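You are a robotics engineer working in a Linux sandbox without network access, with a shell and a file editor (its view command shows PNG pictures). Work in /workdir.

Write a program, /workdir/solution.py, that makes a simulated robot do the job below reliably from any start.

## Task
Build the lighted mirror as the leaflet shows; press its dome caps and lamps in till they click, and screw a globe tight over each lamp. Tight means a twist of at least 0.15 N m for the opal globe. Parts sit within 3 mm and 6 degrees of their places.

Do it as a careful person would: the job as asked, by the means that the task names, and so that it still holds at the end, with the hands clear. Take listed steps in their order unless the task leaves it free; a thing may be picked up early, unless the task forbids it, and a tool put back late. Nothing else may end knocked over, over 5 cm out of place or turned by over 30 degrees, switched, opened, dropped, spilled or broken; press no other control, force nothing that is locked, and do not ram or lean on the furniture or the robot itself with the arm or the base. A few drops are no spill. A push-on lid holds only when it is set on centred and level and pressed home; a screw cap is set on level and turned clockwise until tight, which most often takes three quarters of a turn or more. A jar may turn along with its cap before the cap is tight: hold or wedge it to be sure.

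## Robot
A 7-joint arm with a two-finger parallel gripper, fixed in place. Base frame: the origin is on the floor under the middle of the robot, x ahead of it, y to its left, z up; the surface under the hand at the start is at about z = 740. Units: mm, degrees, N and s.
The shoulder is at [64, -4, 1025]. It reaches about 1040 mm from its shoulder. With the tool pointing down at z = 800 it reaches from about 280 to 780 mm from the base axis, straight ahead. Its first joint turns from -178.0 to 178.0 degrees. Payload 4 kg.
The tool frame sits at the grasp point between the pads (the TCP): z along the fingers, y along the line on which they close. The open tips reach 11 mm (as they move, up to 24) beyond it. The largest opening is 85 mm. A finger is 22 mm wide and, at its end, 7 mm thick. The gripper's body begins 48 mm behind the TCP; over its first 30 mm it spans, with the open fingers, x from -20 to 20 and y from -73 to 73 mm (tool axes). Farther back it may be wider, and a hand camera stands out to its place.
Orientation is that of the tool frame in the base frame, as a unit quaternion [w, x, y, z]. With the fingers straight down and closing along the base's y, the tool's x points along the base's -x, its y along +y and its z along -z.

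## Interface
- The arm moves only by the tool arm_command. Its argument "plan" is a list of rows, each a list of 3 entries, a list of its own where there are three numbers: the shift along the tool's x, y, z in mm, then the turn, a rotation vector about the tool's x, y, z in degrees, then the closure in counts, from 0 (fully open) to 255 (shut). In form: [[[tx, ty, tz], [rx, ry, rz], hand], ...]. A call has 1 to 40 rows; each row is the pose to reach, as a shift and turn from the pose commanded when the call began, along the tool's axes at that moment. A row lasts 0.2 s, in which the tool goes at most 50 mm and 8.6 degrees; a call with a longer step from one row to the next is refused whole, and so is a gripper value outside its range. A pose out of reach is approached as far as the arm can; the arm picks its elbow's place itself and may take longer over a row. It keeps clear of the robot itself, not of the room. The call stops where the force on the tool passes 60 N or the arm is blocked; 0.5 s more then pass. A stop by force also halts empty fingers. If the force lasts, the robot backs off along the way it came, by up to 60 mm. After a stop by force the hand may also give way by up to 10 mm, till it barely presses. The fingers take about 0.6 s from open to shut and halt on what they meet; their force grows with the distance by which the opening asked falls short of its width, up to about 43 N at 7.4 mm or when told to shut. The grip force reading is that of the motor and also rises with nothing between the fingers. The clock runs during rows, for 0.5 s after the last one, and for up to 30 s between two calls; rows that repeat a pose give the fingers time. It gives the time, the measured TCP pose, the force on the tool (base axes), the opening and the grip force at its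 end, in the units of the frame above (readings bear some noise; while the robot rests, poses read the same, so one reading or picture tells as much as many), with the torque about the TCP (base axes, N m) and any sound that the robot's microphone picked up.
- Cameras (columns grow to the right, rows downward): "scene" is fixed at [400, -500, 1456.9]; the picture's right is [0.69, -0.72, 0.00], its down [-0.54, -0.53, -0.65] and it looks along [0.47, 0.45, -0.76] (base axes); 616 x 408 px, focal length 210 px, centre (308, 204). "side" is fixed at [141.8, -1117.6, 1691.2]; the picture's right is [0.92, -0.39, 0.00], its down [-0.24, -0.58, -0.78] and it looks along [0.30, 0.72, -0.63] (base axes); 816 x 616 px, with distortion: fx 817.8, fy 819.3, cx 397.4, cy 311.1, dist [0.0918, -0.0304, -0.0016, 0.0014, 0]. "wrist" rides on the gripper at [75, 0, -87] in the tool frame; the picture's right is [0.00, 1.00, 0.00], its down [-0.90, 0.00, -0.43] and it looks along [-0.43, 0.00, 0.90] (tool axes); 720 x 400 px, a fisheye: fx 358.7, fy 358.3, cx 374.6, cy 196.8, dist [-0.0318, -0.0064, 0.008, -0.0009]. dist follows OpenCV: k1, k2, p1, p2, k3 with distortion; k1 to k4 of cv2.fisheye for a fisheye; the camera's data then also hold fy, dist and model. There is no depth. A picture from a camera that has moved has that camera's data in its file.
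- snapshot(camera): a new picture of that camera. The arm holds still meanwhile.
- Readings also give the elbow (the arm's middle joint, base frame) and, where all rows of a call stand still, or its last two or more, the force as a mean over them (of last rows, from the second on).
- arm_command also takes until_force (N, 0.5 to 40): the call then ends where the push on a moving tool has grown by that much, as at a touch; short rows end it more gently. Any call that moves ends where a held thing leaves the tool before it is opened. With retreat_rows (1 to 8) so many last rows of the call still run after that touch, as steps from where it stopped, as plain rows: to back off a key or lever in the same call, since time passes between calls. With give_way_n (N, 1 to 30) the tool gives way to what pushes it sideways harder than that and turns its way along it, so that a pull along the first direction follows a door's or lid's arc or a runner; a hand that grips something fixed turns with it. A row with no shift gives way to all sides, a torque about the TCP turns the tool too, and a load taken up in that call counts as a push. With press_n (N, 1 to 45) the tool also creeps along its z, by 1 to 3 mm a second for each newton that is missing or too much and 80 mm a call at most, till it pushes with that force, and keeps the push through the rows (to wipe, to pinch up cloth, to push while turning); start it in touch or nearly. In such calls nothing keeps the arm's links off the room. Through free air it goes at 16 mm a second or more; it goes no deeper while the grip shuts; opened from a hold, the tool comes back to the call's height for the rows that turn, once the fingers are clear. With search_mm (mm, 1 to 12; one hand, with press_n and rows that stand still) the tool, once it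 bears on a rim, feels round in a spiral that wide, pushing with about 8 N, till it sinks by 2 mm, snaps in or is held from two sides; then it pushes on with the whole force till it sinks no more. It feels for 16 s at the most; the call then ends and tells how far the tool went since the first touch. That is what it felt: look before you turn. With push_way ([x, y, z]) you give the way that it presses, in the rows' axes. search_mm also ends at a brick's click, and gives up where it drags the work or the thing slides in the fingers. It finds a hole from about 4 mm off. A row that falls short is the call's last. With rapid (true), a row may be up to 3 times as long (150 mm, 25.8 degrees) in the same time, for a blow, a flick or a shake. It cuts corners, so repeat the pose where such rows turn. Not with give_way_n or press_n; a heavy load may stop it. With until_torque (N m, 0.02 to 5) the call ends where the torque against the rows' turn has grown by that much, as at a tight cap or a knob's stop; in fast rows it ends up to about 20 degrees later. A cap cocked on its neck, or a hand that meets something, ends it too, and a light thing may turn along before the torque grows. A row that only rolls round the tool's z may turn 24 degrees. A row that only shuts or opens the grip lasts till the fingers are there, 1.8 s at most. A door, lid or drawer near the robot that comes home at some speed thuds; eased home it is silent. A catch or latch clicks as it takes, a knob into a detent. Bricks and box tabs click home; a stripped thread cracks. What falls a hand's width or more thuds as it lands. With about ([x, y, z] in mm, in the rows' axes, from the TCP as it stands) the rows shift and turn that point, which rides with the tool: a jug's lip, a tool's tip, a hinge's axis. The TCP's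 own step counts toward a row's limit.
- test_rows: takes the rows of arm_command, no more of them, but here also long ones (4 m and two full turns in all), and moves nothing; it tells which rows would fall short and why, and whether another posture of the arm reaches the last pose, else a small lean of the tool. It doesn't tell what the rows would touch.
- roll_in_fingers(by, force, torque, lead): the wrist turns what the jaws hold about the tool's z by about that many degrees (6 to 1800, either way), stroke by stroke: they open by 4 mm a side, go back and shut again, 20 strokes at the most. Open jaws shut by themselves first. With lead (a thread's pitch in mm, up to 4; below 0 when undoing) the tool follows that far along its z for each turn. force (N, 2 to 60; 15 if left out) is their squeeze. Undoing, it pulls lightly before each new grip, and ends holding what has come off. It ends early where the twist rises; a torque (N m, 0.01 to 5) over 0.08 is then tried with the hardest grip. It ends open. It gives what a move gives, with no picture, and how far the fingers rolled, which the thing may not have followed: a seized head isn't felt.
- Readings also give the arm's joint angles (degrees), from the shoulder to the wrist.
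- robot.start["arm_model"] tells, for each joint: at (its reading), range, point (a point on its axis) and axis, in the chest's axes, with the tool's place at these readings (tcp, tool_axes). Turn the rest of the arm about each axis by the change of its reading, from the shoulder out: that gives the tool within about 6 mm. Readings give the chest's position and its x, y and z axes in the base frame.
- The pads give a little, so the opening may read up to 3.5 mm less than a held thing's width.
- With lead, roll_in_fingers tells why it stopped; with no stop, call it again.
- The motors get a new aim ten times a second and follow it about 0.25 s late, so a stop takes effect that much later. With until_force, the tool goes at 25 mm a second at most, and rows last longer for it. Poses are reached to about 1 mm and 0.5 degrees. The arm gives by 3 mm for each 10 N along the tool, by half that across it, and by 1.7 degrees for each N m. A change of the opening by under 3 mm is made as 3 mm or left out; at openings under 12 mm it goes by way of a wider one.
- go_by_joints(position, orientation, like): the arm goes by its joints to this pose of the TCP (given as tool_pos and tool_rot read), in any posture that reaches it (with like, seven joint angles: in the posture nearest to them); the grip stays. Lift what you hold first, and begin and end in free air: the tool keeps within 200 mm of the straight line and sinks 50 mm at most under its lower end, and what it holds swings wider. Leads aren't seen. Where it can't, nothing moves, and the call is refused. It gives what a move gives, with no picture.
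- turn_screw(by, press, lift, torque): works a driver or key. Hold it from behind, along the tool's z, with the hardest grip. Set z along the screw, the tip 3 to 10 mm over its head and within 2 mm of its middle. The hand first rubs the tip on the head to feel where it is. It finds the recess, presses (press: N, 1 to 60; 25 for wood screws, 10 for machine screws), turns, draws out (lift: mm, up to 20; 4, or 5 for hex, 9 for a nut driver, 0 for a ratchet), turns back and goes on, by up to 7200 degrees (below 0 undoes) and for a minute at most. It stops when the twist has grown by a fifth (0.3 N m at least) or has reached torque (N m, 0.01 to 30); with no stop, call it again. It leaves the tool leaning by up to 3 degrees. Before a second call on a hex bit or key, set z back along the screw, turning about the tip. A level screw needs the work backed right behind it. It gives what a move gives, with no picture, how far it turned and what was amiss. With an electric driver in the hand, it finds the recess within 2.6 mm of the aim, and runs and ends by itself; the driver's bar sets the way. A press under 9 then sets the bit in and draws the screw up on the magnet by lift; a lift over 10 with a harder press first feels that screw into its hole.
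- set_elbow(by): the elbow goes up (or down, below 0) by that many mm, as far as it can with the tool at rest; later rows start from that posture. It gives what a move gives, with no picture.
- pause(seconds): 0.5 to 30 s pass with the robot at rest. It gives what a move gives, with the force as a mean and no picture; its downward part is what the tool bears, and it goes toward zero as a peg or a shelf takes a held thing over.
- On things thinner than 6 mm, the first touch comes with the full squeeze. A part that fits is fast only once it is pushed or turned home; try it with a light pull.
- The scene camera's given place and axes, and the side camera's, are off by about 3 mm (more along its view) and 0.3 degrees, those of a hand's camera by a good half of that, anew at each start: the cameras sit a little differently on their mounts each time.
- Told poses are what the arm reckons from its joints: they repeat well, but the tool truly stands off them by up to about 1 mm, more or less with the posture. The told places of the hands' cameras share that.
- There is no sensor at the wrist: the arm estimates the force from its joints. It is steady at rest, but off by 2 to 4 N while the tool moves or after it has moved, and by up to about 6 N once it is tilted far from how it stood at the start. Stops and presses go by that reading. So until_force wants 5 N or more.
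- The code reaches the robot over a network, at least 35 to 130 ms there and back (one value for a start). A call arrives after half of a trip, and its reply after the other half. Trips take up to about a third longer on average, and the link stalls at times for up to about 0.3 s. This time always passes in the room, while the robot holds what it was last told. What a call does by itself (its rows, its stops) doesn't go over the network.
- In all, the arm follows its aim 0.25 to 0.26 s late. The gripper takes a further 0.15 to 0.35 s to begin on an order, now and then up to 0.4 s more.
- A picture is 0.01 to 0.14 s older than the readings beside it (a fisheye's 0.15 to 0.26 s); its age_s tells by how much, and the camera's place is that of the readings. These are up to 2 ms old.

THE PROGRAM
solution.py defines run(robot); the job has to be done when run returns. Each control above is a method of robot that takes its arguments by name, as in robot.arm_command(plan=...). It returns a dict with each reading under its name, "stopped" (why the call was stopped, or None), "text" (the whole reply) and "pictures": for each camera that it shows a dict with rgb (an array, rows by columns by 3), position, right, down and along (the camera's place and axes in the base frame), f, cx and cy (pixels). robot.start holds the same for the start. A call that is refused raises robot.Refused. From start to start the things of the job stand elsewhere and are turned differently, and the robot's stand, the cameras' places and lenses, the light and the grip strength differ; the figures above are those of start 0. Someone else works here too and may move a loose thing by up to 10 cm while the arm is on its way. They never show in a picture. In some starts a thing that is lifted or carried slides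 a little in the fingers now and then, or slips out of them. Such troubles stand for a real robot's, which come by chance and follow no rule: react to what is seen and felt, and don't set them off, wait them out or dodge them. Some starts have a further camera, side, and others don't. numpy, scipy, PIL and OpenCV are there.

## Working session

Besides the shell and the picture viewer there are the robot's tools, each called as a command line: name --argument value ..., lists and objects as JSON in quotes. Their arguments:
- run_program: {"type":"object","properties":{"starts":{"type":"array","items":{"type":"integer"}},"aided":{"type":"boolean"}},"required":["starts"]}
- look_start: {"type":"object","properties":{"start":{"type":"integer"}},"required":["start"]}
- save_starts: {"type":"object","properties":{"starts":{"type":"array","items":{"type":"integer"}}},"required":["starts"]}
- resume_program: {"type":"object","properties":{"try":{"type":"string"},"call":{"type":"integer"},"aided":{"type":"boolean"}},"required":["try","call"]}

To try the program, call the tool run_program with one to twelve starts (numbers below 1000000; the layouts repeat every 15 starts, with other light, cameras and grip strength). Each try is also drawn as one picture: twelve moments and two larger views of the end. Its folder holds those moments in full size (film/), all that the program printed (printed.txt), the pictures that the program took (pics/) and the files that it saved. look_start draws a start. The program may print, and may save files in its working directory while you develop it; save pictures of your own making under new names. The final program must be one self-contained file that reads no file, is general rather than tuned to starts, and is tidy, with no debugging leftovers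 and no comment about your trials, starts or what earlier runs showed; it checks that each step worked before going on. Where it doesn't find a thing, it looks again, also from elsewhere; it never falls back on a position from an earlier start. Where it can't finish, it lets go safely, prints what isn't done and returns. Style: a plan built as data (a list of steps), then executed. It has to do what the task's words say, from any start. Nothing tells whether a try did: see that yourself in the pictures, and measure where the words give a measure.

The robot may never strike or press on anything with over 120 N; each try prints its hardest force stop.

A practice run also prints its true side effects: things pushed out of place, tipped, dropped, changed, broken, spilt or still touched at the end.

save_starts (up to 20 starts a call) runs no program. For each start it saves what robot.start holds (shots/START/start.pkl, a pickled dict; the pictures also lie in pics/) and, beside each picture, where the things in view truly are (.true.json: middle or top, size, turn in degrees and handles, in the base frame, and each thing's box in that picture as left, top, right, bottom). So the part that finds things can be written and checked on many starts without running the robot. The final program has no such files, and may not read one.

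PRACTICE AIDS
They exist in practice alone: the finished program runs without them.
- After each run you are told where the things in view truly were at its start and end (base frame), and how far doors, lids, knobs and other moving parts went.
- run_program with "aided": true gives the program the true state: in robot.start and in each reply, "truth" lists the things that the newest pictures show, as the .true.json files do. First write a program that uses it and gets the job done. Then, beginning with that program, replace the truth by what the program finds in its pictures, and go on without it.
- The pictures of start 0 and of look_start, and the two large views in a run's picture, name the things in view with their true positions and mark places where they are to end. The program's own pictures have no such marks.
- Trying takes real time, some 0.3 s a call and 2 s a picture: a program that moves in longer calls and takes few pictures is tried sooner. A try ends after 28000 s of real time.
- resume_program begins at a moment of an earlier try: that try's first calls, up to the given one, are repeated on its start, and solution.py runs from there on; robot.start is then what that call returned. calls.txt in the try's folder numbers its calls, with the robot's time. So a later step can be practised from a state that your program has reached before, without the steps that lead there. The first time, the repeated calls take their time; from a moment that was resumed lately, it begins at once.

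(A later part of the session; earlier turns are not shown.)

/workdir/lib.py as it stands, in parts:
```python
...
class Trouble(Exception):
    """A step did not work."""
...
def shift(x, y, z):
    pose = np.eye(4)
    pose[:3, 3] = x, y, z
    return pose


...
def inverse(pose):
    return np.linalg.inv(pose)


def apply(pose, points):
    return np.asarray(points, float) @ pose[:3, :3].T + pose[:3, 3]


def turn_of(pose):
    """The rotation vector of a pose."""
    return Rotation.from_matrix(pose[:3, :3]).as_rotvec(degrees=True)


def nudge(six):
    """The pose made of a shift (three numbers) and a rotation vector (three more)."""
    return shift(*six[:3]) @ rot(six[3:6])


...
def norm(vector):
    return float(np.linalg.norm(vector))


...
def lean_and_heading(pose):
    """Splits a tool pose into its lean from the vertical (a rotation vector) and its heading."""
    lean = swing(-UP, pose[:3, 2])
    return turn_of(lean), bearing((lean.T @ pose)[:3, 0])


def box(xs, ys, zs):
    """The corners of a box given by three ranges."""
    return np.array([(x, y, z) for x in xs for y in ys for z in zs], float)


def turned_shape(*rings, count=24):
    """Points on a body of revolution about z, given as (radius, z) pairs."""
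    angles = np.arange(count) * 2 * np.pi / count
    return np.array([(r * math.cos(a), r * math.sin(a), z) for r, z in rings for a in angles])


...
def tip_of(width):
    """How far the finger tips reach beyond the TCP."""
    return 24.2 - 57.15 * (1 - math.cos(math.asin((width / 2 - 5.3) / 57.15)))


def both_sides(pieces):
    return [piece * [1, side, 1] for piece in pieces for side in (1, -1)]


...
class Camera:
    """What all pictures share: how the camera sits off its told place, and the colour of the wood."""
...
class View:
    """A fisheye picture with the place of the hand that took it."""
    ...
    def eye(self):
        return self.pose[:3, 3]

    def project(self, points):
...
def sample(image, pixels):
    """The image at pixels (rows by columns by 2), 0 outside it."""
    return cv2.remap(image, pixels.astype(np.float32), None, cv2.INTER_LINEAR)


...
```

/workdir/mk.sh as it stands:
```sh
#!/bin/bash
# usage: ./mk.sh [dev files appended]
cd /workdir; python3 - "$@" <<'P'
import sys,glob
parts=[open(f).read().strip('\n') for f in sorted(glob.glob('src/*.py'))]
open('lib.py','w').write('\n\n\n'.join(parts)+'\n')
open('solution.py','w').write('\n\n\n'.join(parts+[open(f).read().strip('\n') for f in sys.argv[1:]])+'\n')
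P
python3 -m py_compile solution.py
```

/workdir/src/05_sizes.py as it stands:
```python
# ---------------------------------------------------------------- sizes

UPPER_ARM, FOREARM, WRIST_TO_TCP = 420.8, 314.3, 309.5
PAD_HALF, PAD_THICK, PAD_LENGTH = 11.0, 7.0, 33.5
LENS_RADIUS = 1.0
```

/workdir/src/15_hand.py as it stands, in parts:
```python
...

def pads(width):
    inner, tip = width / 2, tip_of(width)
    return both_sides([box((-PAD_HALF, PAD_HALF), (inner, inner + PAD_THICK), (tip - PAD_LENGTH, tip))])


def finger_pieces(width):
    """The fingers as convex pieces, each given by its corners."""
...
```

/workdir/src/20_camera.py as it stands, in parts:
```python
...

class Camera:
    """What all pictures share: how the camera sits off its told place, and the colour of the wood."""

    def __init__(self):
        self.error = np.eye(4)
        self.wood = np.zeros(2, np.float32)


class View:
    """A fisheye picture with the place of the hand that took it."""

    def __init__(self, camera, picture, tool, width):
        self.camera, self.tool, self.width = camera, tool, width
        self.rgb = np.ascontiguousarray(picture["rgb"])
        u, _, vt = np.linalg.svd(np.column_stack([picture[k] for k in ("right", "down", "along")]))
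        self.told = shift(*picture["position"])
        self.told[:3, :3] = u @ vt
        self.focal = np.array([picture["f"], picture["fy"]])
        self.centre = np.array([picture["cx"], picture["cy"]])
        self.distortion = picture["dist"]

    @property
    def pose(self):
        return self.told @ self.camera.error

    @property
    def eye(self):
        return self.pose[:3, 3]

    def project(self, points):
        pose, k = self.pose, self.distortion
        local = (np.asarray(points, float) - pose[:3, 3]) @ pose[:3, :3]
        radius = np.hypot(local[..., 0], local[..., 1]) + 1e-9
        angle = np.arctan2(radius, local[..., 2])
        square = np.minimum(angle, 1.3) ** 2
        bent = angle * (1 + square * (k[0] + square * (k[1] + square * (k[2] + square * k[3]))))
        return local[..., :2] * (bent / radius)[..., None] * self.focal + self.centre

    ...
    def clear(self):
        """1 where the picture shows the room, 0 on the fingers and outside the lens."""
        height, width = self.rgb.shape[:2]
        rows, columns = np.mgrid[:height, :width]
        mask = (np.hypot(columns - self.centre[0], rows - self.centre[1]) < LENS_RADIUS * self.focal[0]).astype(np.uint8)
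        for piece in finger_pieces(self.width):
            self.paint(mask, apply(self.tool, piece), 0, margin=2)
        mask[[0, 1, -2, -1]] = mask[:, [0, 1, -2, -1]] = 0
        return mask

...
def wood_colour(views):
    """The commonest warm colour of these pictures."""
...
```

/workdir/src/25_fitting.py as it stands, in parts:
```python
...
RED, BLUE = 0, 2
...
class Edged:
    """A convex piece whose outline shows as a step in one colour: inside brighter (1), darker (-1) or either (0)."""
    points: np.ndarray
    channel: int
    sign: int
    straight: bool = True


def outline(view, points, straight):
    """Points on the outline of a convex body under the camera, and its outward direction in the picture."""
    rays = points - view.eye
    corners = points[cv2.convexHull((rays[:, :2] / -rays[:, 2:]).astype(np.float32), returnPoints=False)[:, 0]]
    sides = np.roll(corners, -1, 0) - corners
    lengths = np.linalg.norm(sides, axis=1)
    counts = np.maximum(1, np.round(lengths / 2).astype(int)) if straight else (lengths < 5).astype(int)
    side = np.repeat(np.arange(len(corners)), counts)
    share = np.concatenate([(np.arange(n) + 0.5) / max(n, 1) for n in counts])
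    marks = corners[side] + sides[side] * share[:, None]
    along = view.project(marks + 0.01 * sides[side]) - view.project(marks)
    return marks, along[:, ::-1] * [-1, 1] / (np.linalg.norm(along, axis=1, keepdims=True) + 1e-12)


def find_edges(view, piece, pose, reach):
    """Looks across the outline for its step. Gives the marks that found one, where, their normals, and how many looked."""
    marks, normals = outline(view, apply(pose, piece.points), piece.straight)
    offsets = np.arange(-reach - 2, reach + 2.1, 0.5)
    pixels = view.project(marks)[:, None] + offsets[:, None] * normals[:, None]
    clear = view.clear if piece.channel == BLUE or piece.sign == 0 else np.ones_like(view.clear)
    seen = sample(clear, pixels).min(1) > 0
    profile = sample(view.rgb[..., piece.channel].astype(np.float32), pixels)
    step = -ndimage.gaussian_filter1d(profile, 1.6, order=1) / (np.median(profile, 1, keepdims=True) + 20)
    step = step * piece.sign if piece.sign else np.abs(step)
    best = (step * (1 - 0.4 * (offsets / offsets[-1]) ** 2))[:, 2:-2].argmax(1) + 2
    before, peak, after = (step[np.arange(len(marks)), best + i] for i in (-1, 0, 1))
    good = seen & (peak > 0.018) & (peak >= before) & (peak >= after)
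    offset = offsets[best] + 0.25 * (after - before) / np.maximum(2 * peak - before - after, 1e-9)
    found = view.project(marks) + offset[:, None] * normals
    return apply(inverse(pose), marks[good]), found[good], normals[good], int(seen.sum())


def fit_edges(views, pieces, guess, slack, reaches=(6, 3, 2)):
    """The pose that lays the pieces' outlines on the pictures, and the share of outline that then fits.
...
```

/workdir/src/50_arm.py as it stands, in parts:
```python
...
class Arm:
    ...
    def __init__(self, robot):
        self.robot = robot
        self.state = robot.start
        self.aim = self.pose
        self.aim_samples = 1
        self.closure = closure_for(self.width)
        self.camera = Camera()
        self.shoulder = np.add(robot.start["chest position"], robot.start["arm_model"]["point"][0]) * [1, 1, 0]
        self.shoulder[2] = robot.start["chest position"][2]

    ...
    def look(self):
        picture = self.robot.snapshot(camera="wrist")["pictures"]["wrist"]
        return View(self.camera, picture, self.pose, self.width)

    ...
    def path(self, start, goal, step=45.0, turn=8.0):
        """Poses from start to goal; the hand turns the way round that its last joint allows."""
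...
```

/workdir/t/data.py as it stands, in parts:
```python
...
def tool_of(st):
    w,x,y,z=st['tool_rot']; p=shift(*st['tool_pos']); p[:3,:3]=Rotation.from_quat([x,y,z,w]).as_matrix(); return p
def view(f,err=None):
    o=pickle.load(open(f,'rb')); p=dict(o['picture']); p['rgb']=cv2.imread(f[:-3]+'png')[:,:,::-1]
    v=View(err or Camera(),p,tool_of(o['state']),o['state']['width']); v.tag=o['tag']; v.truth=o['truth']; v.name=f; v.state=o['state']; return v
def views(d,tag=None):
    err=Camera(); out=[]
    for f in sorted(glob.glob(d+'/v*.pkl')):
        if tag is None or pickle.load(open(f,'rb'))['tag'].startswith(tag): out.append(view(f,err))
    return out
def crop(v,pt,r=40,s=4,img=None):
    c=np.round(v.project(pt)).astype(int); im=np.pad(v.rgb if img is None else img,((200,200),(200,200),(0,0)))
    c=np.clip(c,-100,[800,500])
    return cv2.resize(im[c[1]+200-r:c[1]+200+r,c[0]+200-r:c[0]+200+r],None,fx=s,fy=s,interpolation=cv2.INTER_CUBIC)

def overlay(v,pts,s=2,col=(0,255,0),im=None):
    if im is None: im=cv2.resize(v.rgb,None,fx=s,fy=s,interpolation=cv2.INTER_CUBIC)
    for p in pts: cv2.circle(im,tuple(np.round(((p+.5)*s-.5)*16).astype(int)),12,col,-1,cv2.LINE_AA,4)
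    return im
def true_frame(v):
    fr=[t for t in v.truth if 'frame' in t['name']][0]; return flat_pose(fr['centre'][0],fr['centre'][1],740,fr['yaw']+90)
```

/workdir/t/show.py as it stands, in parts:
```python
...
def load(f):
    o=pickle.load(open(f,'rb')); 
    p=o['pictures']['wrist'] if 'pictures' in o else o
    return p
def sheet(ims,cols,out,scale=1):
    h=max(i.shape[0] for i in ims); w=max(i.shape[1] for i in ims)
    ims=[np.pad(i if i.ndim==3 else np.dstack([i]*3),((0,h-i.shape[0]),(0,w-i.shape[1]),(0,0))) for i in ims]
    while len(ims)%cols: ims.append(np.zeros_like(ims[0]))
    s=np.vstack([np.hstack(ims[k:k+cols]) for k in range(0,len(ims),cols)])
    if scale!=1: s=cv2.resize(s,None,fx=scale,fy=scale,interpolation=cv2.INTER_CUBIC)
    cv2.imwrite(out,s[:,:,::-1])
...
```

View /workdir/v/a.png

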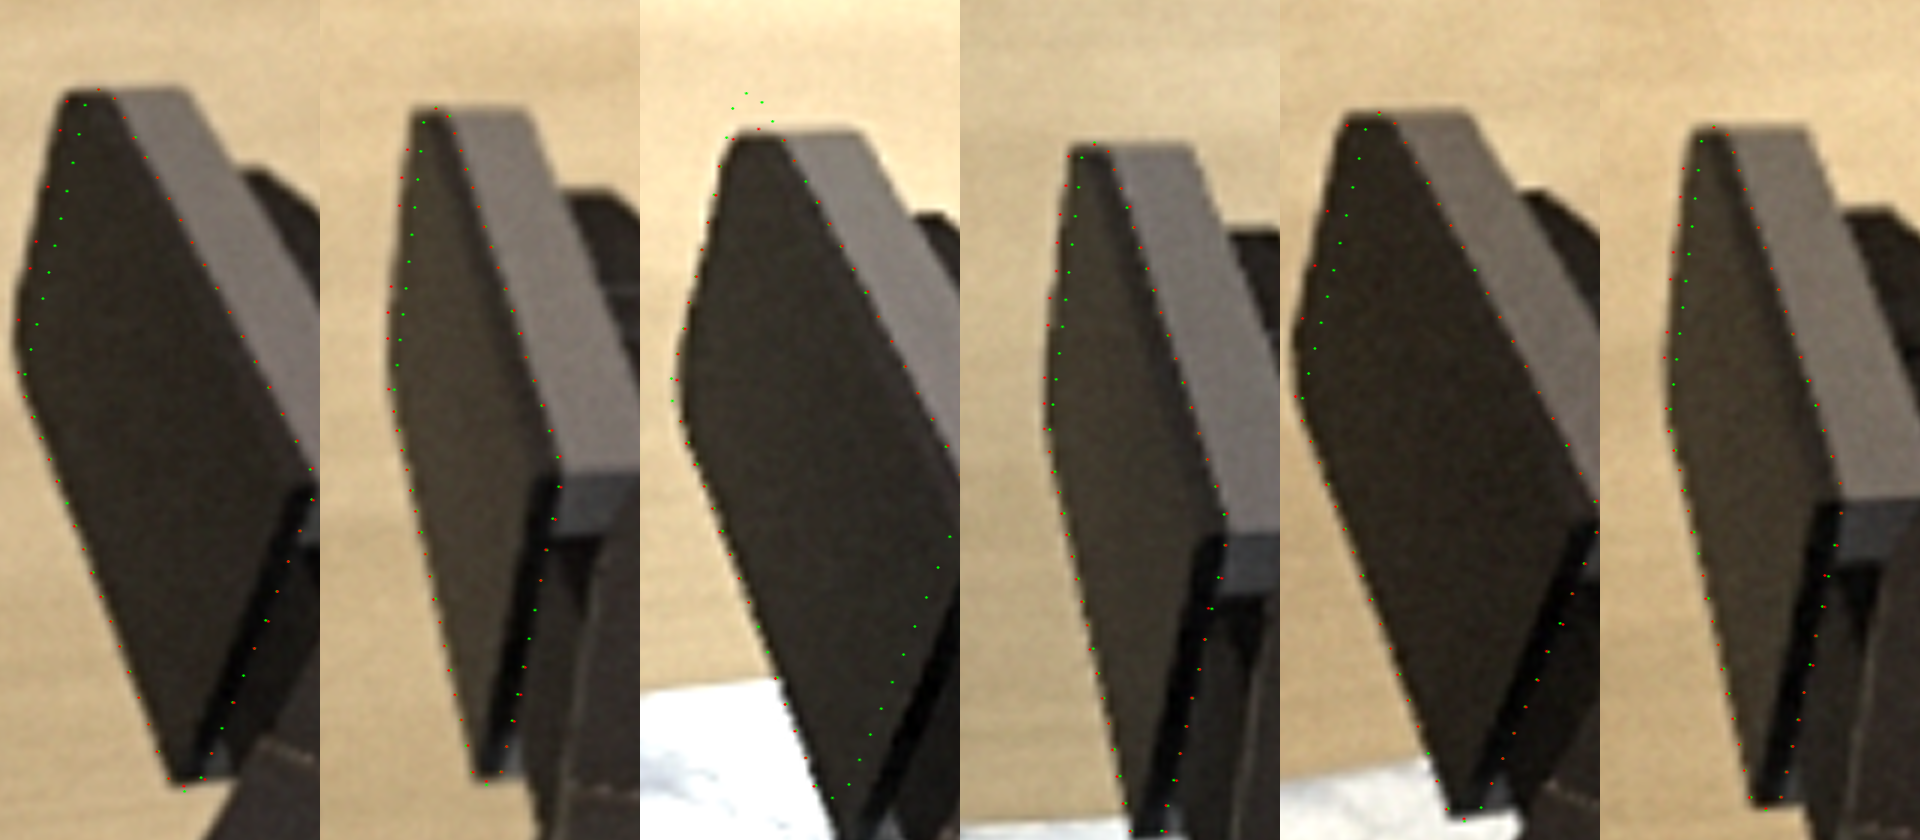

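```bash
cd /workdir && sed -i 's|np.round(lengths / 2).astype(int)|np.round(lengths / spacing).astype(int)|; s|    counts = np.maximum(1, np.round|    spacing = norm(rays.mean(0)) / 150\n    counts = np.maximum(1, np.round|' src/25_fitting.py && ./mk.sh && cat > t/f2.py <<'P'
from t.data import *
def padpts(w,q):
    c,c2,L,T,h0,X=q; t=tip_of(w)
    return both_sides([np.array([(s*x,w/2+y,t+z) for s in(1,-1) for x,z in((X,-L),(X,-c),(X-c2,0)) for y in(h0,T)])])
def shape(w,q): return [Edged(p,RED,-1) for p in padpts(w,q)]
if __name__=='__main__':
  q=np.array([3,3,37,7,0,11.]); D={}
  sets={d:[v for v in views('runs/'+d,'pads')] for d in('008_start5','008_start7','008_start14')}
  e={d:np.array([1,1,0.]) for d in sets}; e['008_start7'][2]=-2
  for it in range(5):
    obs=[]
    for d,vs in sets.items():
        for v in vs:
            T=v.tool@shift(*e[d])
            for k,p in enumerate(shape(v.width,q)):
                m,f,n,_=find_edges(v,p,T,[6,4,3,2,2][it])
                # barycentric on segments
                P=p.points; best=[]
                I,J=np.triu_indices(len(P),1); A=P[I];B=P[J]-P[I]
                t=np.clip(((m[:,None]-A)*B).sum(2)/(B*B).sum(1),0,1); dist=np.linalg.norm(A+B*t[...,None]-m[:,None],axis=2); b=dist.argmin(1); t=t[np.arange(len(m)),b]
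                keep=~((np.abs(m[:,1])>v.width/2+q[3]-.1)&(m[:,2]<tip_of(v.width)-9))&~((m[:,2]<tip_of(v.width)-q[2]+.1)&(np.abs(m[:,1])>v.width/2+2))
                obs.append((d,v,k,I[b][keep],J[b][keep],t[keep],f[keep],n[keep]))
    def r(x):
        o=[(x[:6]-[3,3,37,7,0,11])*[.1,.1,.1,.1,.1,1]]; ee=dict(zip(sets,x[6:].reshape(-1,3)))
        for d,v,k,i,j,t,f,n in obs:
            P=padpts(v.width,x[:6])[k]; m=P[i]+(P[j]-P[i])*t[:,None]+ee[d]
            o.append(((v.project(apply(v.tool,m))-f)*n).sum(1))
        return np.concatenate(o)
    s=least_squares(r,np.r_[q,np.ravel(list(e.values()))],loss='cauchy',f_scale=[1,1,.5,.3,.3][it]); q=s.x[:6]; e=dict(zip(sets,s.x[6:].reshape(-1,3)))
    print(q,list(e.values()),np.median(np.abs(s.fun)).round(3))
  ims=[]
  for d,vs in sets.items():
    for v in vs[:2]:
            T=v.tool@shift(*e[d])
            im=cv2.resize(np.clip(v.rgb*1.6,0,255).astype(np.uint8),None,fx=6,fy=6,interpolation=cv2.INTER_CUBIC)
            for p in shape(v.width,q):
                m,n=outline(v,apply(T,p.points),True); overlay(v,v.project(m),6,(0,255,0),im)
                overlay(v,find_edges(v,p,T,2)[1],6,(255,0,0),im)
            c=(v.project(apply(T,[0,v.width/2+3,tip_of(v.width)-18]))*6).astype(int)
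            ims.append(im[c[1]-400:c[1]+400,c[0]-160:c[0]+160])
  sheet(ims,6,'v/a.png')
P
python3 -m t.f2
```

```text
[ 3.67  2.94 37.56  6.62  0.13 10.98] [array([0.33, 0.75, 3.77]), array([ 0.38,  1.16, -0.48]), array([-0.2 ,  0.51,  2.38])] 0.19
[ 3.44  2.84 37.53  6.66  0.13 10.92] [array([0.25, 0.74, 3.85]), array([ 0.34,  1.16, -0.5 ]), array([-0.25,  0.51,  2.41])] 0.186
[ 3.49  2.87 37.56  6.66  0.13 10.93] [array([0.27, 0.75, 3.87]), array([ 0.33,  1.16, -0.51]), array([-0.25,  0.51,  2.42])] 0.179
[ 3.49  2.87 37.58  6.68  0.13 10.92] [array([0.25, 0.76, 3.9 ]), array([ 0.31,  1.16, -0.51]), array([-0.27,  0.51,  2.44])] 0.169
[ 3.51  2.84 37.58  6.68  0.13 10.93] [array([0.25, 0.76, 3.91]), array([ 0.33,  1.16, -0.52]), array([-0.27,  0.52,  2.43])] 0.169
```

View /workdir/v/a.png

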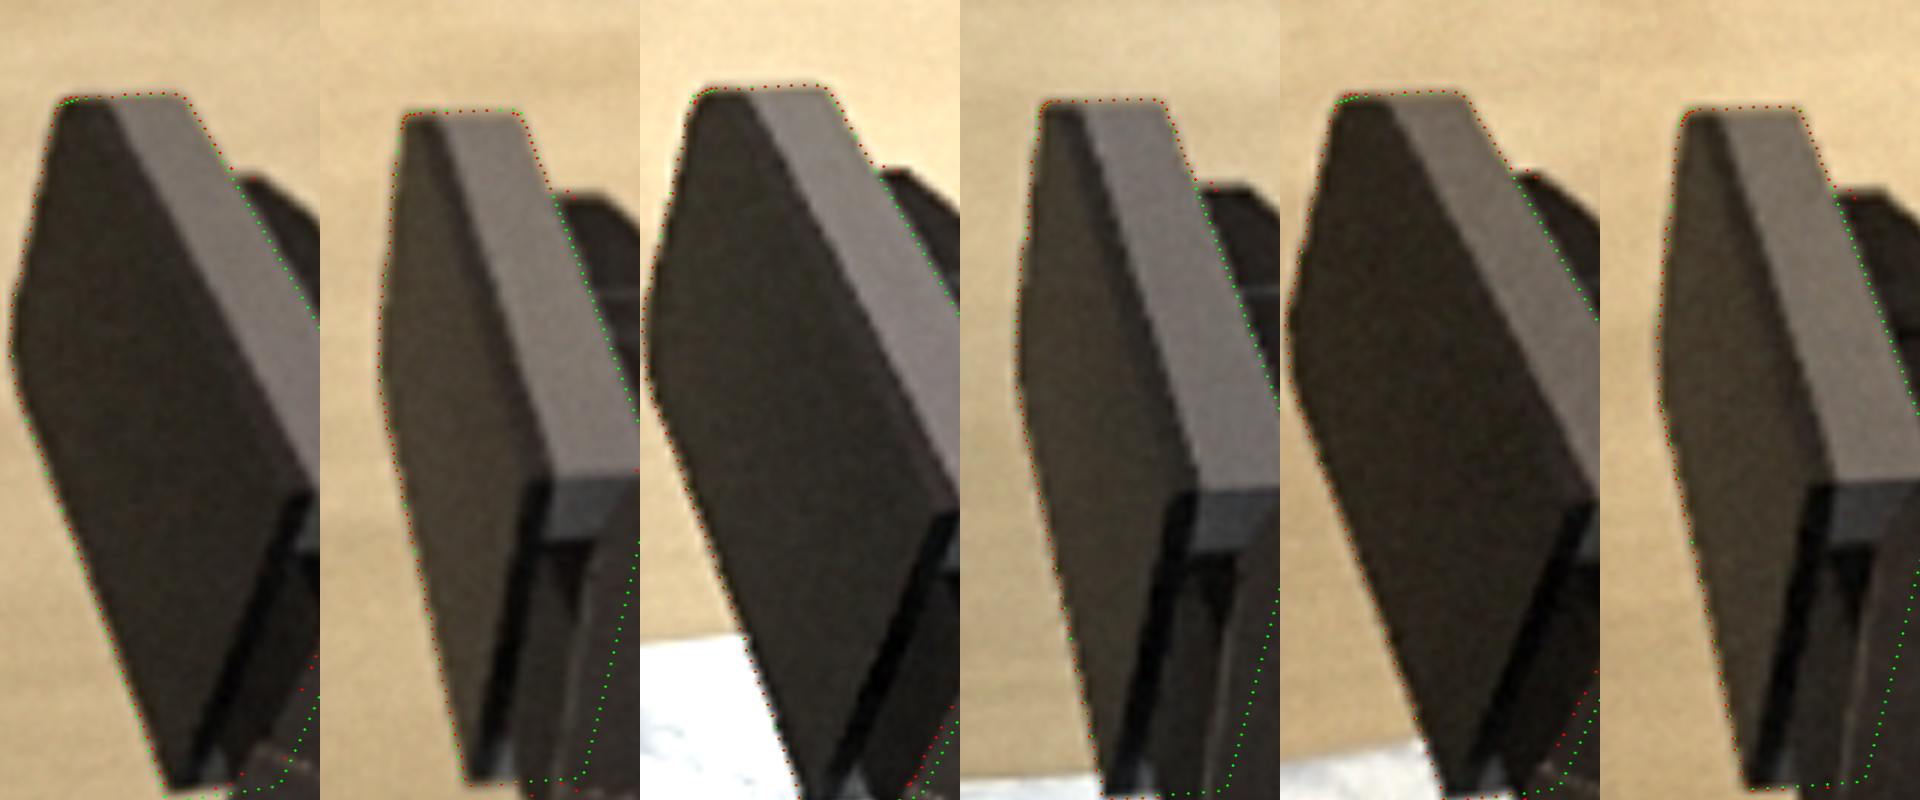

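```bash
cd /workdir && python3 - <<'P'
s=open('src/15_hand.py').read()
s=s.replace('''def pads(width):
    inner, tip = width / 2, tip_of(width)
    return both_sides([box((-PAD_HALF, PAD_HALF), (inner, inner + PAD_THICK), (tip - PAD_LENGTH, tip))])
''','''def pads(width):
    """The pads as they look, with their bevelled tips."""
    face = (10.93, -PAD_LENGTH), (10.93, -3.5), (8.1, 0)
    return both_sides([np.array([(side * x, width / 2 + y, tip_of(width) + z)
                                 for x, z in face for side in (1, -1) for y in (0.13, 6.68)])])
''')
open('src/15_hand.py','w').write(s)
s=open('src/25_fitting.py').read()
s=s.replace("    straight: bool = True\n","    straight: bool = True\n    of_hand: bool = False\n")
s=s.replace("""    clear = view.clear if piece.channel == BLUE or piece.sign == 0 else np.ones_like(view.clear)
    seen = sample(clear, pixels).min(1) > 0
""","""    seen = (sample(view.clear, pixels).min(1) > 0) | piece.of_hand
""")
s+='''

def calibrate(view):
    """Corrects the camera's place from where the pads appear. Returns whether they could be made out."""
    pieces = [Edged(pad, RED, -1, of_hand=True) for pad in pads(view.width)]
    slack = np.array([3, 3, 3, 0.05, 0.05, 0.05])
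    pose, fit = max((fit_edges([view], pieces, view.tool @ shift(0, 0, z), slack, (10, 6, 3, 2, 1))
                     for z in (-4, 0, 4)), key=lambda result: result[1])
    if fit > 0.45:
        view.camera.error = inverse(view.told) @ view.tool @ inverse(pose) @ view.pose
        vars(view).pop("clear", None)
    return fit > 0.45
'''
open('src/25_fitting.py','w').write(s)
P
sed -i 's/11.0, 7.0, 33.5/11.0, 7.0, 37.5/' src/05_sizes.py; ./mk.sh; python3 - <<'P'
from t.data import *
import time
def off(v): return (v.tool[:3,:3].T@(v.told[:3,3]-v.eye))
o=[]
for s in range(15):
    st=pickle.load(open(f'shots/{s}/start.pkl','rb')); v=View(Camera(),st['pictures']['wrist'],tool_of(st),st['width'])
    ok=calibrate(v); o.append(off(v)); print(s,ok,off(v),end='; ')
print('\nmean',np.mean(o,0),np.std(o,0))
for d in('008_start5','008_start7','008_start14','007_start1','007_start4'):
    vs=views('runs/'+d); o=[]; t=time.time()
    for v in vs[:17]:
        v.camera.error=np.eye(4)
        if calibrate(v): o.append(off(v))
    print(d,len(o),np.median(o,0),np.std(o,0),np.ptp(o,axis=0),time.time()-t)
P
```

```text
0 False [0. 0. 0.]; 1 True [-2.64 -1.24  3.37]; 2 True [ 0.8  -0.97  0.05]; 3 True [-3.4   0.78  4.23]; 4 True [-0.71  0.91  1.52]; 5 True [0.02 0.03 4.11]; 6 True [0.05 1.16 0.19]; 7 True [ 0.67  0.24 -0.53]; 8 True [ 1.95  1.62 -1.47]; 9 True [-0.98  0.19  3.85]; 10 True [ 1.53 -1.49  0.82]; 11 True [ 2.71  1.16 -1.71]; 12 True [-0.93 -0.9   0.38]; 13 True [-0.22 -0.1  -0.91]; 14 True [-0.44  0.95  2.55]; 
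mean [-0.11  0.16  1.1 ] [1.54 0.93 1.98]
008_start5 16 [0.51 0.68 4.12] [0.29 0.21 0.2 ] [1.05 0.84 0.82] 2.104029655456543
008_start7 17 [ 0.39  0.92 -0.43] [0.3  0.19 0.23] [1.26 0.77 0.85] 2.5379090309143066
008_start14 17 [-0.09  0.8   2.57] [0.2  0.19 0.28] [0.74 0.74 1.22] 2.3002967834472656
007_start1 9 [-1.85 -2.32  3.41] [0.42 0.47 0.14] [1.28 1.29 0.43] 2.143204927444458
007_start4 14 [-0.94  0.24  1.39] [0.32 0.3  0.14] [1.2  1.03 0.47] 2.2338993549346924
```

```bash
cd /workdir && python3 - <<'P'
from t.data import *
for d in('007_start1','008_start5'):
    vs=views('runs/'+d)
    M0=inverse(vs[0].tool)@vs[0].told; print(M0.round(4))
    for v in vs[:14]:
        v.camera.error=np.eye(4); ok=calibrate(v)
        M=inverse(v.tool)@v.told; C=inverse(v.tool)@v.pose
        print(v.tag,M[:3,3],turn_of(inverse(M0)@M),ok,C[:3,3],v.width)
P
```

```text
[[  0.    -0.9   -0.43  75.38]
 [  1.     0.    -0.    -0.51]
 [  0.    -0.43   0.9  -87.39]
 [  0.     0.     0.     1.  ]]
s0 [ 75.38  -0.51 -87.39] [-0. -0. -0.] True [ 77.23   2.11 -90.84] 85.1
s1 [ 75.52  -0.3  -87.62] [ 0.02 -0.07 -0.04] False [ 75.52  -0.3  -87.62] 85.1
s2 [ 75.66  -0.3  -87.44] [ 0.   -0.07 -0.02] False [ 75.66  -0.3  -87.44] 85.1
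s3 [ 75.42  -0.37 -87.25] [ 0.04 -0.02  0.05] False [ 75.42  -0.37 -87.25] 85.1
s4 [ 75.31  -0.2  -87.34] [ 0.02 -0.02  0.03] True [ 77.2    2.16 -90.81] 85.1
s5 [ 75.4   -0.3  -87.51] [-0.04  0.04  0.11] False [ 75.4   -0.3  -87.51] 85.1
s6 [ 75.64  -0.41 -87.31] [0.   0.06 0.03] False [ 75.64  -0.41 -87.31] 85.1
pane [ 75.34  -0.7  -87.59] [-0.    0.02 -0.03] True [ 77.19   2.06 -90.84] 85.1
pane [ 75.94   0.55 -87.37] [0.03 0.03 0.09] True [ 77.19   2.13 -90.87] 85.1
cal [ 75.47   0.61 -87.52] [0.07 0.06 0.11] True [ 77.11   2.09 -90.92] 85.1
cal [ 75.55   0.49 -87.81] [0.19 0.09 0.05] True [ 76.93   1.96 -91.1 ] 85.1
cal [ 75.78  -0.21 -87.43] [0.03 0.03 0.02] True [ 77.14   2.06 -90.85] 85.1
cal [ 75.15  -0.51 -87.49] [-0.18  0.12  0.04] True [ 77.51   1.89 -90.56] 85.1
cal [ 74.97  -0.52 -87.36] [-0.21  0.14 -0.01] True [ 77.51   1.8  -90.53] 85.1
[[ -0.    -0.9   -0.43  75.16]
 [  1.    -0.     0.     0.4 ]
 [ -0.    -0.43   0.9  -87.5 ]
 [  0.     0.     0.     1.  ]]
first [ 75.16   0.4  -87.5 ] [ 0.  0. -0.] True [ 75.02  -0.38 -91.44] 85.1
survey [ 75.52   0.5  -87.53] [ 0.04 -0.07 -0.06] True [ 74.96  -0.3  -91.53] 85.1
survey [ 75.85   0.33 -87.31] [ 0.04 -0.06 -0.1 ] True [ 74.96  -0.36 -91.54] 85.1
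survey [ 75.52  -0.3  -87.64] [ 0.11 -0.03 -0.08] True [ 74.83  -0.37 -91.57] 85.1
survey [ 75.78   0.16 -87.17] [-0.01 -0.06 -0.05] True [ 75.01  -0.27 -91.47] 85.1
survey [ 75.65   0.13 -87.33] [-0.04 -0.05 -0.05] True [ 75.04  -0.31 -91.38] 85.1
survey [ 75.01   0.64 -87.38] [ 0.04 -0.02  0.09] True [ 74.96  -0.28 -91.55] 85.1
survey [ 75.44   0.37 -87.36] [ 0.1  -0.09 -0.05] False [ 75.44   0.37 -87.36] 85.1
survey [ 75.62   0.16 -87.32] [ 0.07 -0.07 -0.01] True [ 74.93  -0.26 -91.61] 85.1
survey [ 75.32   0.07 -87.32] [ 0.09  0.03 -0.08] True [ 74.87  -0.54 -91.66] 85.1
pane [ 75.58   0.29 -87.33] [ 0.06  0.02 -0.  ] True [ 74.9   -0.42 -91.53] 85.1
pane [ 74.98   0.39 -87.54] [ 0.09 -0.06 -0.06] True [ 74.84  -0.29 -91.59] 85.1
frame [ 75.29   0.35 -87.49] [ 0.09 -0.05 -0.1 ] True [ 74.88  -0.37 -91.61] 85.1
frame [ 75.54  -0.03 -87.44] [ 0.14 -0.04 -0.1 ] True [ 74.79  -0.4  -91.56] 85.1
```

```bash
cd /workdir && python3 - <<'P'
from t.data import *
for d in('008_start7','008_start5','008_start14'):
    vs=views('runs/'+d,'pads'); M0=CAM=shift(75.2,0,-87.5)@np.array([[0,-.9024,-.4309,0],[1,0,0,0],[0,-.4309,.9024,0],[0,0,0,1]])
    for v in vs:
        M=inverse(v.tool)@v.told
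        print(v.tag,v.tool[:3,3],v.told[:3,3],M[:3,3],turn_of(inverse(M0)@M),v.state['tool_rot'])
for s in range(15):
    st=pickle.load(open(f'shots/{s}/start.pkl','rb')); v=View(Camera(),st['pictures']['wrist'],tool_of(st),st['width']); M=inverse(v.tool)@v.told; print(s,M[:3,3],turn_of(inverse(M0)@M),end='; ')
P
```

```text
pads [ 355.4 -104.3  823.2] [ 430.3 -105.   910.8] [ 75.07   0.65 -87.45] [ 0.01 -0.06  0.05] [-0.002, 1.0, 0.002, 0.001]
pads [ 355.5 -104.4  823.2] [ 430.4 -105.1  910.8] [ 75.07   0.65 -87.45] [ 0.01 -0.07  0.06] [-0.002, 1.0, 0.002, 0.001]
pads [ 355.5 -104.4  823.2] [ 430.4 -105.1  910.7] [ 75.07   0.65 -87.35] [ 0.01 -0.07  0.06] [-0.002, 1.0, 0.002, 0.001]
pads [ 280.  -295.6  824. ] [ 333.7 -348.3  911.6] [ 75.3    0.7  -87.54] [ 0.01 -0.1   0.1 ] [0.001, 0.927, -0.375, 0.0]
pads [ 280.1 -295.8  824. ] [ 333.8 -348.4  911.7] [ 75.23   0.49 -87.64] [ 0.   -0.06  0.01] [0.001, 0.927, -0.376, 0.0]
pads [ 280.  -295.8  824. ] [ 333.8 -348.4  911.6] [ 75.31   0.42 -87.54] [ 0.   -0.06  0.01] [0.001, 0.927, -0.376, 0.0]
pads [384.  -91.8 823.7] [459.1 -95.9 911.1] [ 75.2   -0.46 -87.41] [-0.05 -0.03  0.04] [-0.002, 1.0, -0.028, 0.0]
pads [384.1 -91.9 823.7] [459.2 -96.  911.1] [ 75.03  -0.45 -87.56] [ 0.06 -0.04  0.04] [-0.002, 1.0, -0.028, -0.001]
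pads [384.1 -91.9 823.7] [459.2 -96.  911.1] [ 75.03  -0.45 -87.56] [ 0.05 -0.04  0.04] [-0.002, 1.0, -0.028, -0.001]
0 [ 75.5   -0.78 -87.6 ] [-0.05  0.03  0.01]; 1 [ 74.53   0.5  -87.55] [ 0.08  0.1  -0.04]; 2 [ 75.4   0.  -87.8] [ 0.01 -0.04  0.11]; 3 [ 74.42   0.35 -87.35] [0.03 0.04 0.04]; 4 [ 75.3   0.5 -87.4] [-0.01 -0.05  0.04]; 5 [ 75.   -0.4 -87.5] [0.02 0.01 0.06]; 6 [ 75.3    0.32 -87.4 ] [ 0.05 -0.04  0.05]; 7 [ 75.33  -0.35 -87.75] [0.05 0.   0.08]; 8 [ 75.5    0.67 -87.5 ] [-0.03 -0.05 -0.12]; 9 [ 75.1   0.7 -87.6] [ 0.01 -0.04  0.02]; 10 [ 75.3  -0.4 -87.4] [0.04 0.07 0.  ]; 11 [ 75.7   0.6 -87.6] [0.08 0.04 0.08]; 12 [ 75.2  -0.5 -87.6] [ 0.03 -0.03  0.01]; 13 [ 74.5    0.35 -87.5 ] [ 0.12 -0.08  0.1 ]; 14 [ 74.9  -0.1 -87.5] [0.04 0.03 0.09]; 
```

```bash
cd /workdir && python3 - <<'P'
s=open('src/20_camera.py').read()
a=s.index('class Camera'); b=s.index('    def project')
s=s[:a]+'''class Camera:
    """What all pictures share: the lens, the camera's place on the hand, and the colour of the wood."""

    def __init__(self, picture, tool):
        u, _, vt = np.linalg.svd(np.column_stack([picture[k] for k in ("right", "down", "along")]))
        told = shift(*picture["position"])
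        told[:3, :3] = u @ vt
        self.mount = inverse(tool) @ told
        self.focal = np.array([picture["f"], picture["fy"]])
        self.centre = np.array([picture["cx"], picture["cy"]])
        self.distortion = picture["dist"]
        self.wood = np.zeros(2, np.float32)


class View:
    """A fisheye picture with the place of the hand that took it."""

    def __init__(self, camera, rgb, tool, width):
        self.camera, self.rgb, self.tool, self.width = camera, np.ascontiguousarray(rgb), tool, width

    @property
    def pose(self):
        return self.tool @ self.camera.mount

    @property
    def eye(self):
        return self.pose[:3, 3]

'''+s[b:]
s=s.replace("pose, k = self.pose, self.distortion","pose, k = self.pose, self.camera.distortion").replace("* self.focal + self.centre","* self.camera.focal + self.camera.centre")
s=s.replace("""        mask = (np.hypot(columns - self.centre[0], rows - self.centre[1]) < LENS_RADIUS * self.focal[0]).astype(np.uint8)
""","""        (cx, cy), focal = self.camera.centre, self.camera.focal[0]
        mask = (np.hypot(columns - cx, rows - cy) < LENS_RADIUS * focal).astype(np.uint8)
""")
open('src/20_camera.py','w').write(s)
s=open('src/25_fitting.py').read()
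s=s[:s.index('def calibrate')]+'''def calibrate(views):
    """Corrects the camera's place on the hand from where the pads appear."""
    slack, offsets = np.array([3, 3, 3, 0.02, 0.02, 0.02]), []
    for view in views:
        pieces = [Edged(pad, RED, -1, of_hand=True) for pad in pads(view.width)]
        pose, fit = max((fit_edges([view], pieces, view.tool @ shift(0, 0, z), slack, (10, 6, 3, 2, 1))
                         for z in (-4, 0, 4)), key=lambda result: result[1])
        if fit > 0.42:
            offsets.append((inverse(pose) @ view.tool)[:3, 3])
    if not offsets:
        raise Trouble("the camera does not show the fingers")
    views[0].camera.mount = shift(*np.median(offsets, 0)) @ views[0].camera.mount
'''
open('src/25_fitting.py','w').write(s)
s=open('src/50_arm.py').read()
s=s.replace("self.camera = Camera()",'self.camera = Camera(robot.start["pictures"]["wrist"], self.pose)').replace("View(self.camera, picture, self.pose","View(self.camera, picture[\"rgb\"], self.pose")
open('src/50_arm.py','w').write(s)
s=open('t/data.py').read()
a=s.index('def view('); b=s.index('def crop')
s=s[:a]+'''def view(f,cam=None):
    o=pickle.load(open(f,'rb')); T=tool_of(o['state'])
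    v=View(cam or Camera(o['picture'],T),cv2.imread(f[:-3]+'png')[:,:,::-1],T,o['state']['width']); v.tag=o['tag']; v.truth=o['truth']; v.name=f; v.state=o['state']; return v
def camera_of(d):
    import os
    c=d+'/camera.pkl'
    if os.path.exists(c): return pickle.load(open(c,'rb'))
    fs=sorted(glob.glob(d+'/v*.pkl'))[:9]; cam=view(fs[0]).camera; vs=[view(f,cam) for f in fs]
    calibrate(vs); cam.wood=wood_colour(vs); pickle.dump(cam,open(c,'wb')); return cam
def views(d,tag=None):
    cam=camera_of(d)
    return [view(f,cam) for f in sorted(glob.glob(d+'/v*.pkl')) if tag is None or pickle.load(open(f,'rb'))['tag'].startswith(tag)]
'''+s[b:]
open('t/data.py','w').write(s)
P
./mk.sh; cat > t/shapefit.py <<'P'
from t.data import *
def shapefit(obsviews,shape,q,qs,poses,slack,reaches=(4,3,2,2,2),keep=None):
    """joint fit of shape params q and one pose per group of views; shape(q)->[Edged]"""
    q0=q=np.array(q,float); six=np.zeros((len(obsviews),6))
    for reach in reaches:
        obs=[]
        for g,vs in enumerate(obsviews):
            for v in vs:
                for k,p in enumerate(shape(q)):
                    m,f,n,_=find_edges(v,p,poses[g]@nudge(six[g]),reach)
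                    if not len(m): continue
                    P=p.points; rays=apply(poses[g]@nudge(six[g]),P)-v.eye
                    I=cv2.convexHull((rays[:,:2]/-rays[:,2:]).astype(np.float32),returnPoints=False)[:,0]; J=np.roll(I,-1); A=P[I];B=P[J]-A
                    t=np.clip(((m[:,None]-A)*B).sum(2)/((B*B).sum(1)+1e-12),0,1); b=np.linalg.norm(A+B*t[...,None]-m[:,None],axis=2).argmin(1)
                    obs.append((g,v,k,I[b],J[b],t[np.arange(len(m)),b],f,n))
        def r(x):
            S=shape(x[:len(q)]); sx=x[len(q):].reshape(-1,6); Ts=[p@nudge(s) for p,s in zip(poses,sx)]
            o=[(x[:len(q)]-q0)/qs*.3,(sx/slack).ravel()*.3]
            for g,v,k,i,j,t,f,n in obs:
                P=S[k].points; o.append(((v.project(apply(Ts[g],P[i]+(P[j]-P[i])*t[:,None]))-f)*n).sum(1))
            return np.concatenate(o)
        s=least_squares(r,np.r_[q,six.ravel()],loss='soft_l1',f_scale=.3,max_nfev=8); q=s.x[:len(q)]; six=s.x[len(q):].reshape(-1,6)
        print(q,np.median(np.abs(s.fun)).round(3))
    return q,[p@nudge(s) for p,s in zip(poses,six)]
P
cat > t/f1.py <<'P'
from t.shapefit import *
def frame_shape(q):
    L,W,r,pl,pw,pz,rr,rz,sx,sy,rb,rt=q
    body=np.vstack([box((-W+a,W-a),(-L+a,L-a),(z,)) for a,z in((rb,0),(.3*rb,.3*rb),(0,rb+.01),(0,22-r),(.3*r,22-.3*r),(r,22))])
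    return [Edged(body,BLUE,1),Edged(box((-pl,pl),(-pw,pw),(pz,)),BLUE,-1)]+[Edged(turned_shape((rr,22),(rt,rz),(9.5,34),count=48)+[x,y,0],BLUE,-1,False) for x in(-sx,0,sx) for y in(-sy,sy)]
q0=np.array([150,120,2,90,70,22,16,24,83,115.,2,15.5])
if __name__=='__main__':
  vs=views('runs/007_start5','cal')+views('runs/007_start4','cal')+views('runs/008_start7','frame')
  Fs=[true_frame(v) for v in vs]
  P0=[fit_edges([v],frame_shape(q0),F,np.array([5,5,5,.5,.5,2]),(8,4,2))[0] for v,F in zip(vs,Fs)]
  qs=np.ones(12); qs[9]=.001; qs[5]=.001
  q,Ps=shapefit([[v] for v in vs],frame_shape,q0,qs,P0,np.array([5,5,5,1,1,2]),(3,2,2))
  for v,F,P in zip(vs,Fs,Ps):
    D=inverse(F)@P; print(v.name[5:],round(lean_and_heading(v.tool)[1]),(D@shift(0,0,22))[:3,3],turn_of(D))
  v=vs[-1]; im=None
  for p in frame_shape(q):
    im=overlay(v,v.project(outline(v,apply(Ps[-1],p.points),p.straight)[0]),2.6,im=im); overlay(v,find_edges(v,p,Ps[-1],2)[1],2.6,(255,0,0),im)
  sheet([im],1,'v/a.png')
P
time python3 -m t.f1
```

```text
[150.46 120.19   2.91  90.53  70.41  22.04  16.32  24.    82.57 114.97   2.    16.22] 0.15
[150.48 120.2    2.94  90.54  70.41  22.05  16.23  24.    82.55 114.91   2.    16.3 ] 0.136
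[150.48 120.21   2.94  90.55  70.42  22.    16.21  24.    82.54 114.89   2.    16.31] 0.136
007_start5/v0021.pkl 46 [-0.96  0.08 20.66] [-0.09  0.26  0.45]
007_start5/v0023.pkl 46 [-0.54 -0.19 21.64] [0.14 0.28 0.34]
007_start5/v0025.pkl -44 [-0.27  0.75 21.09] [0.04 0.21 0.38]
007_start5/v0027.pkl -134 [ 0.42  0.88 22.  ] [-0.06 -0.2   0.43]
007_start5/v0029.pkl -134 [ 0.97  0.13 20.75] [ 0.   -0.11  0.35]
007_start4/v0021.pkl 89 [-0.24 -0.26 21.29] [-0.1   0.02 -0.46]
007_start4/v0023.pkl 89 [ 0.36 -0.07 22.21] [-0.01 -0.12 -0.29]
007_start4/v0025.pkl -1 [ 0.06  0.27 21.42] [-0.14 -0.02 -0.3 ]
007_start4/v0027.pkl -91 [ 0.02  0.75 21.87] [-0.08  0.16 -0.25]
007_start4/v0029.pkl -91 [-0.48  0.72 21.07] [ 0.13  0.25 -0.26]
008_start7/v0027.pkl 1 [-0.39 -1.1  22.04] [-0.16 -0.18 -0.29]
008_start7/v0029.pkl -23 [ 0.13  1.03 21.37] [-0.33 -0.07 -0.27]
real	0m10.415s
user	0m11.915s
sys	0m0.207s
```

View /workdir/v/a.png

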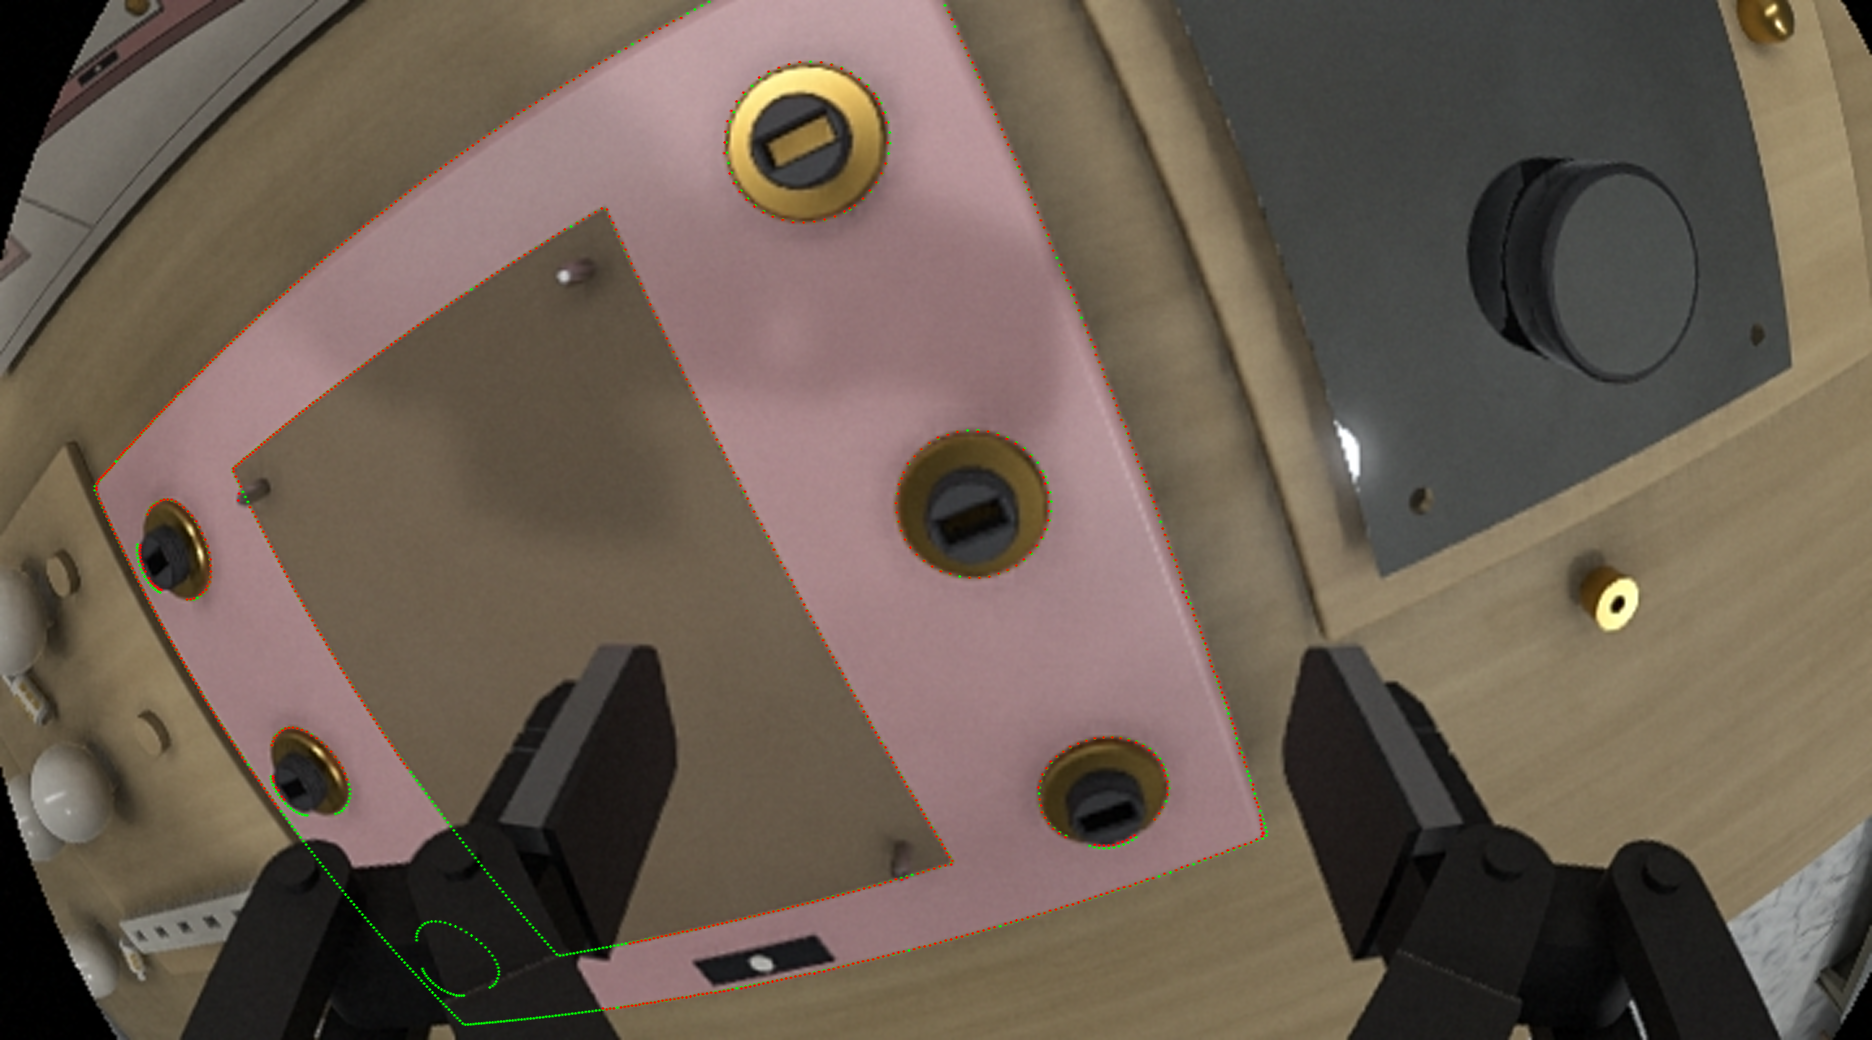

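```bash
cd /workdir && cat > t/f3.py <<'P'
from t.f1 import *
def sh(q):
    r,pz,rr,rz,sx,sy,pl,pw,sr=q
    s=frame_shape([150,120,r,pl,pw,pz,rr,rz,sx,sy,r,rr]); 
    return s[:2]+[Edged(turned_shape((rr,22),(rr,rz),(sr,34),count=48)+[x,y,0],BLUE,-1,False) for x in(-sx,0,sx) for y in(-sy,sy)]
vs=views('runs/007_start5','cal')+views('runs/007_start1','cal')+views('runs/007_start7','cal')+views('runs/008_start7','frame')+views('runs/008_start14','frame')
q=[3,22.2,16.2,24,82.5,115,90.3,70.3,9]
Fs=[true_frame(v) for v in vs]
P0=[fit_edges([v],sh(q),F,np.array([5,5,5,.5,.5,2]),(8,4,2))[0] for v,F in zip(vs,Fs)]
q,Ps=shapefit([[v] for v in vs],sh,q,np.ones(9),P0,np.array([5,5,5,1,1,2]),(2,2,2))
print(np.mean([(inverse(F)@P@shift(0,0,22))[:3,3] for F,P in zip(Fs,Ps)],0))
ims=[]
for v,P in list(zip(vs,Ps))[-4:]:
    for x,y in((82.5,115),(0,115),(82.5,-115),(0,-115),(80,60),(80,-60)):
        c=v.project(apply(P,[x,y,28]))
        if abs(c[0]-370)<170 and 35<c[1]<360:
            im=cv2.resize(np.clip(v.rgb*1.5,0,255).astype(np.uint8),None,fx=5,fy=5,interpolation=cv2.INTER_CUBIC)
            if abs(y)>100: pts=np.vstack([turned_shape((9.5,34)),box((-3,3),(-7,7),(34,))])+[x,y,0]
            else: pts=turned_shape((2.25,22),(2.25,34),count=8)+[x,y,0]
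            overlay(v,v.project(apply(P,pts)),5,im=im); c=(c*5).astype(int); ims.append(im[c[1]-160:c[1]+160,c[0]-160:c[0]+160])
sheet(ims[:12],6,'v/a.png')
P
python3 -m t.f3
```

```text
[  3.92  21.82  16.11  24.3   82.17 114.17  90.11  70.08   8.16] 0.121
[  3.99  21.79  16.11  24.26  82.14 114.14  90.1   70.06   7.98] 0.117
[  3.99  21.79  16.11  24.27  82.14 114.14  90.1   70.06   7.96] 0.117
[ 0.    0.15 22.73]
```

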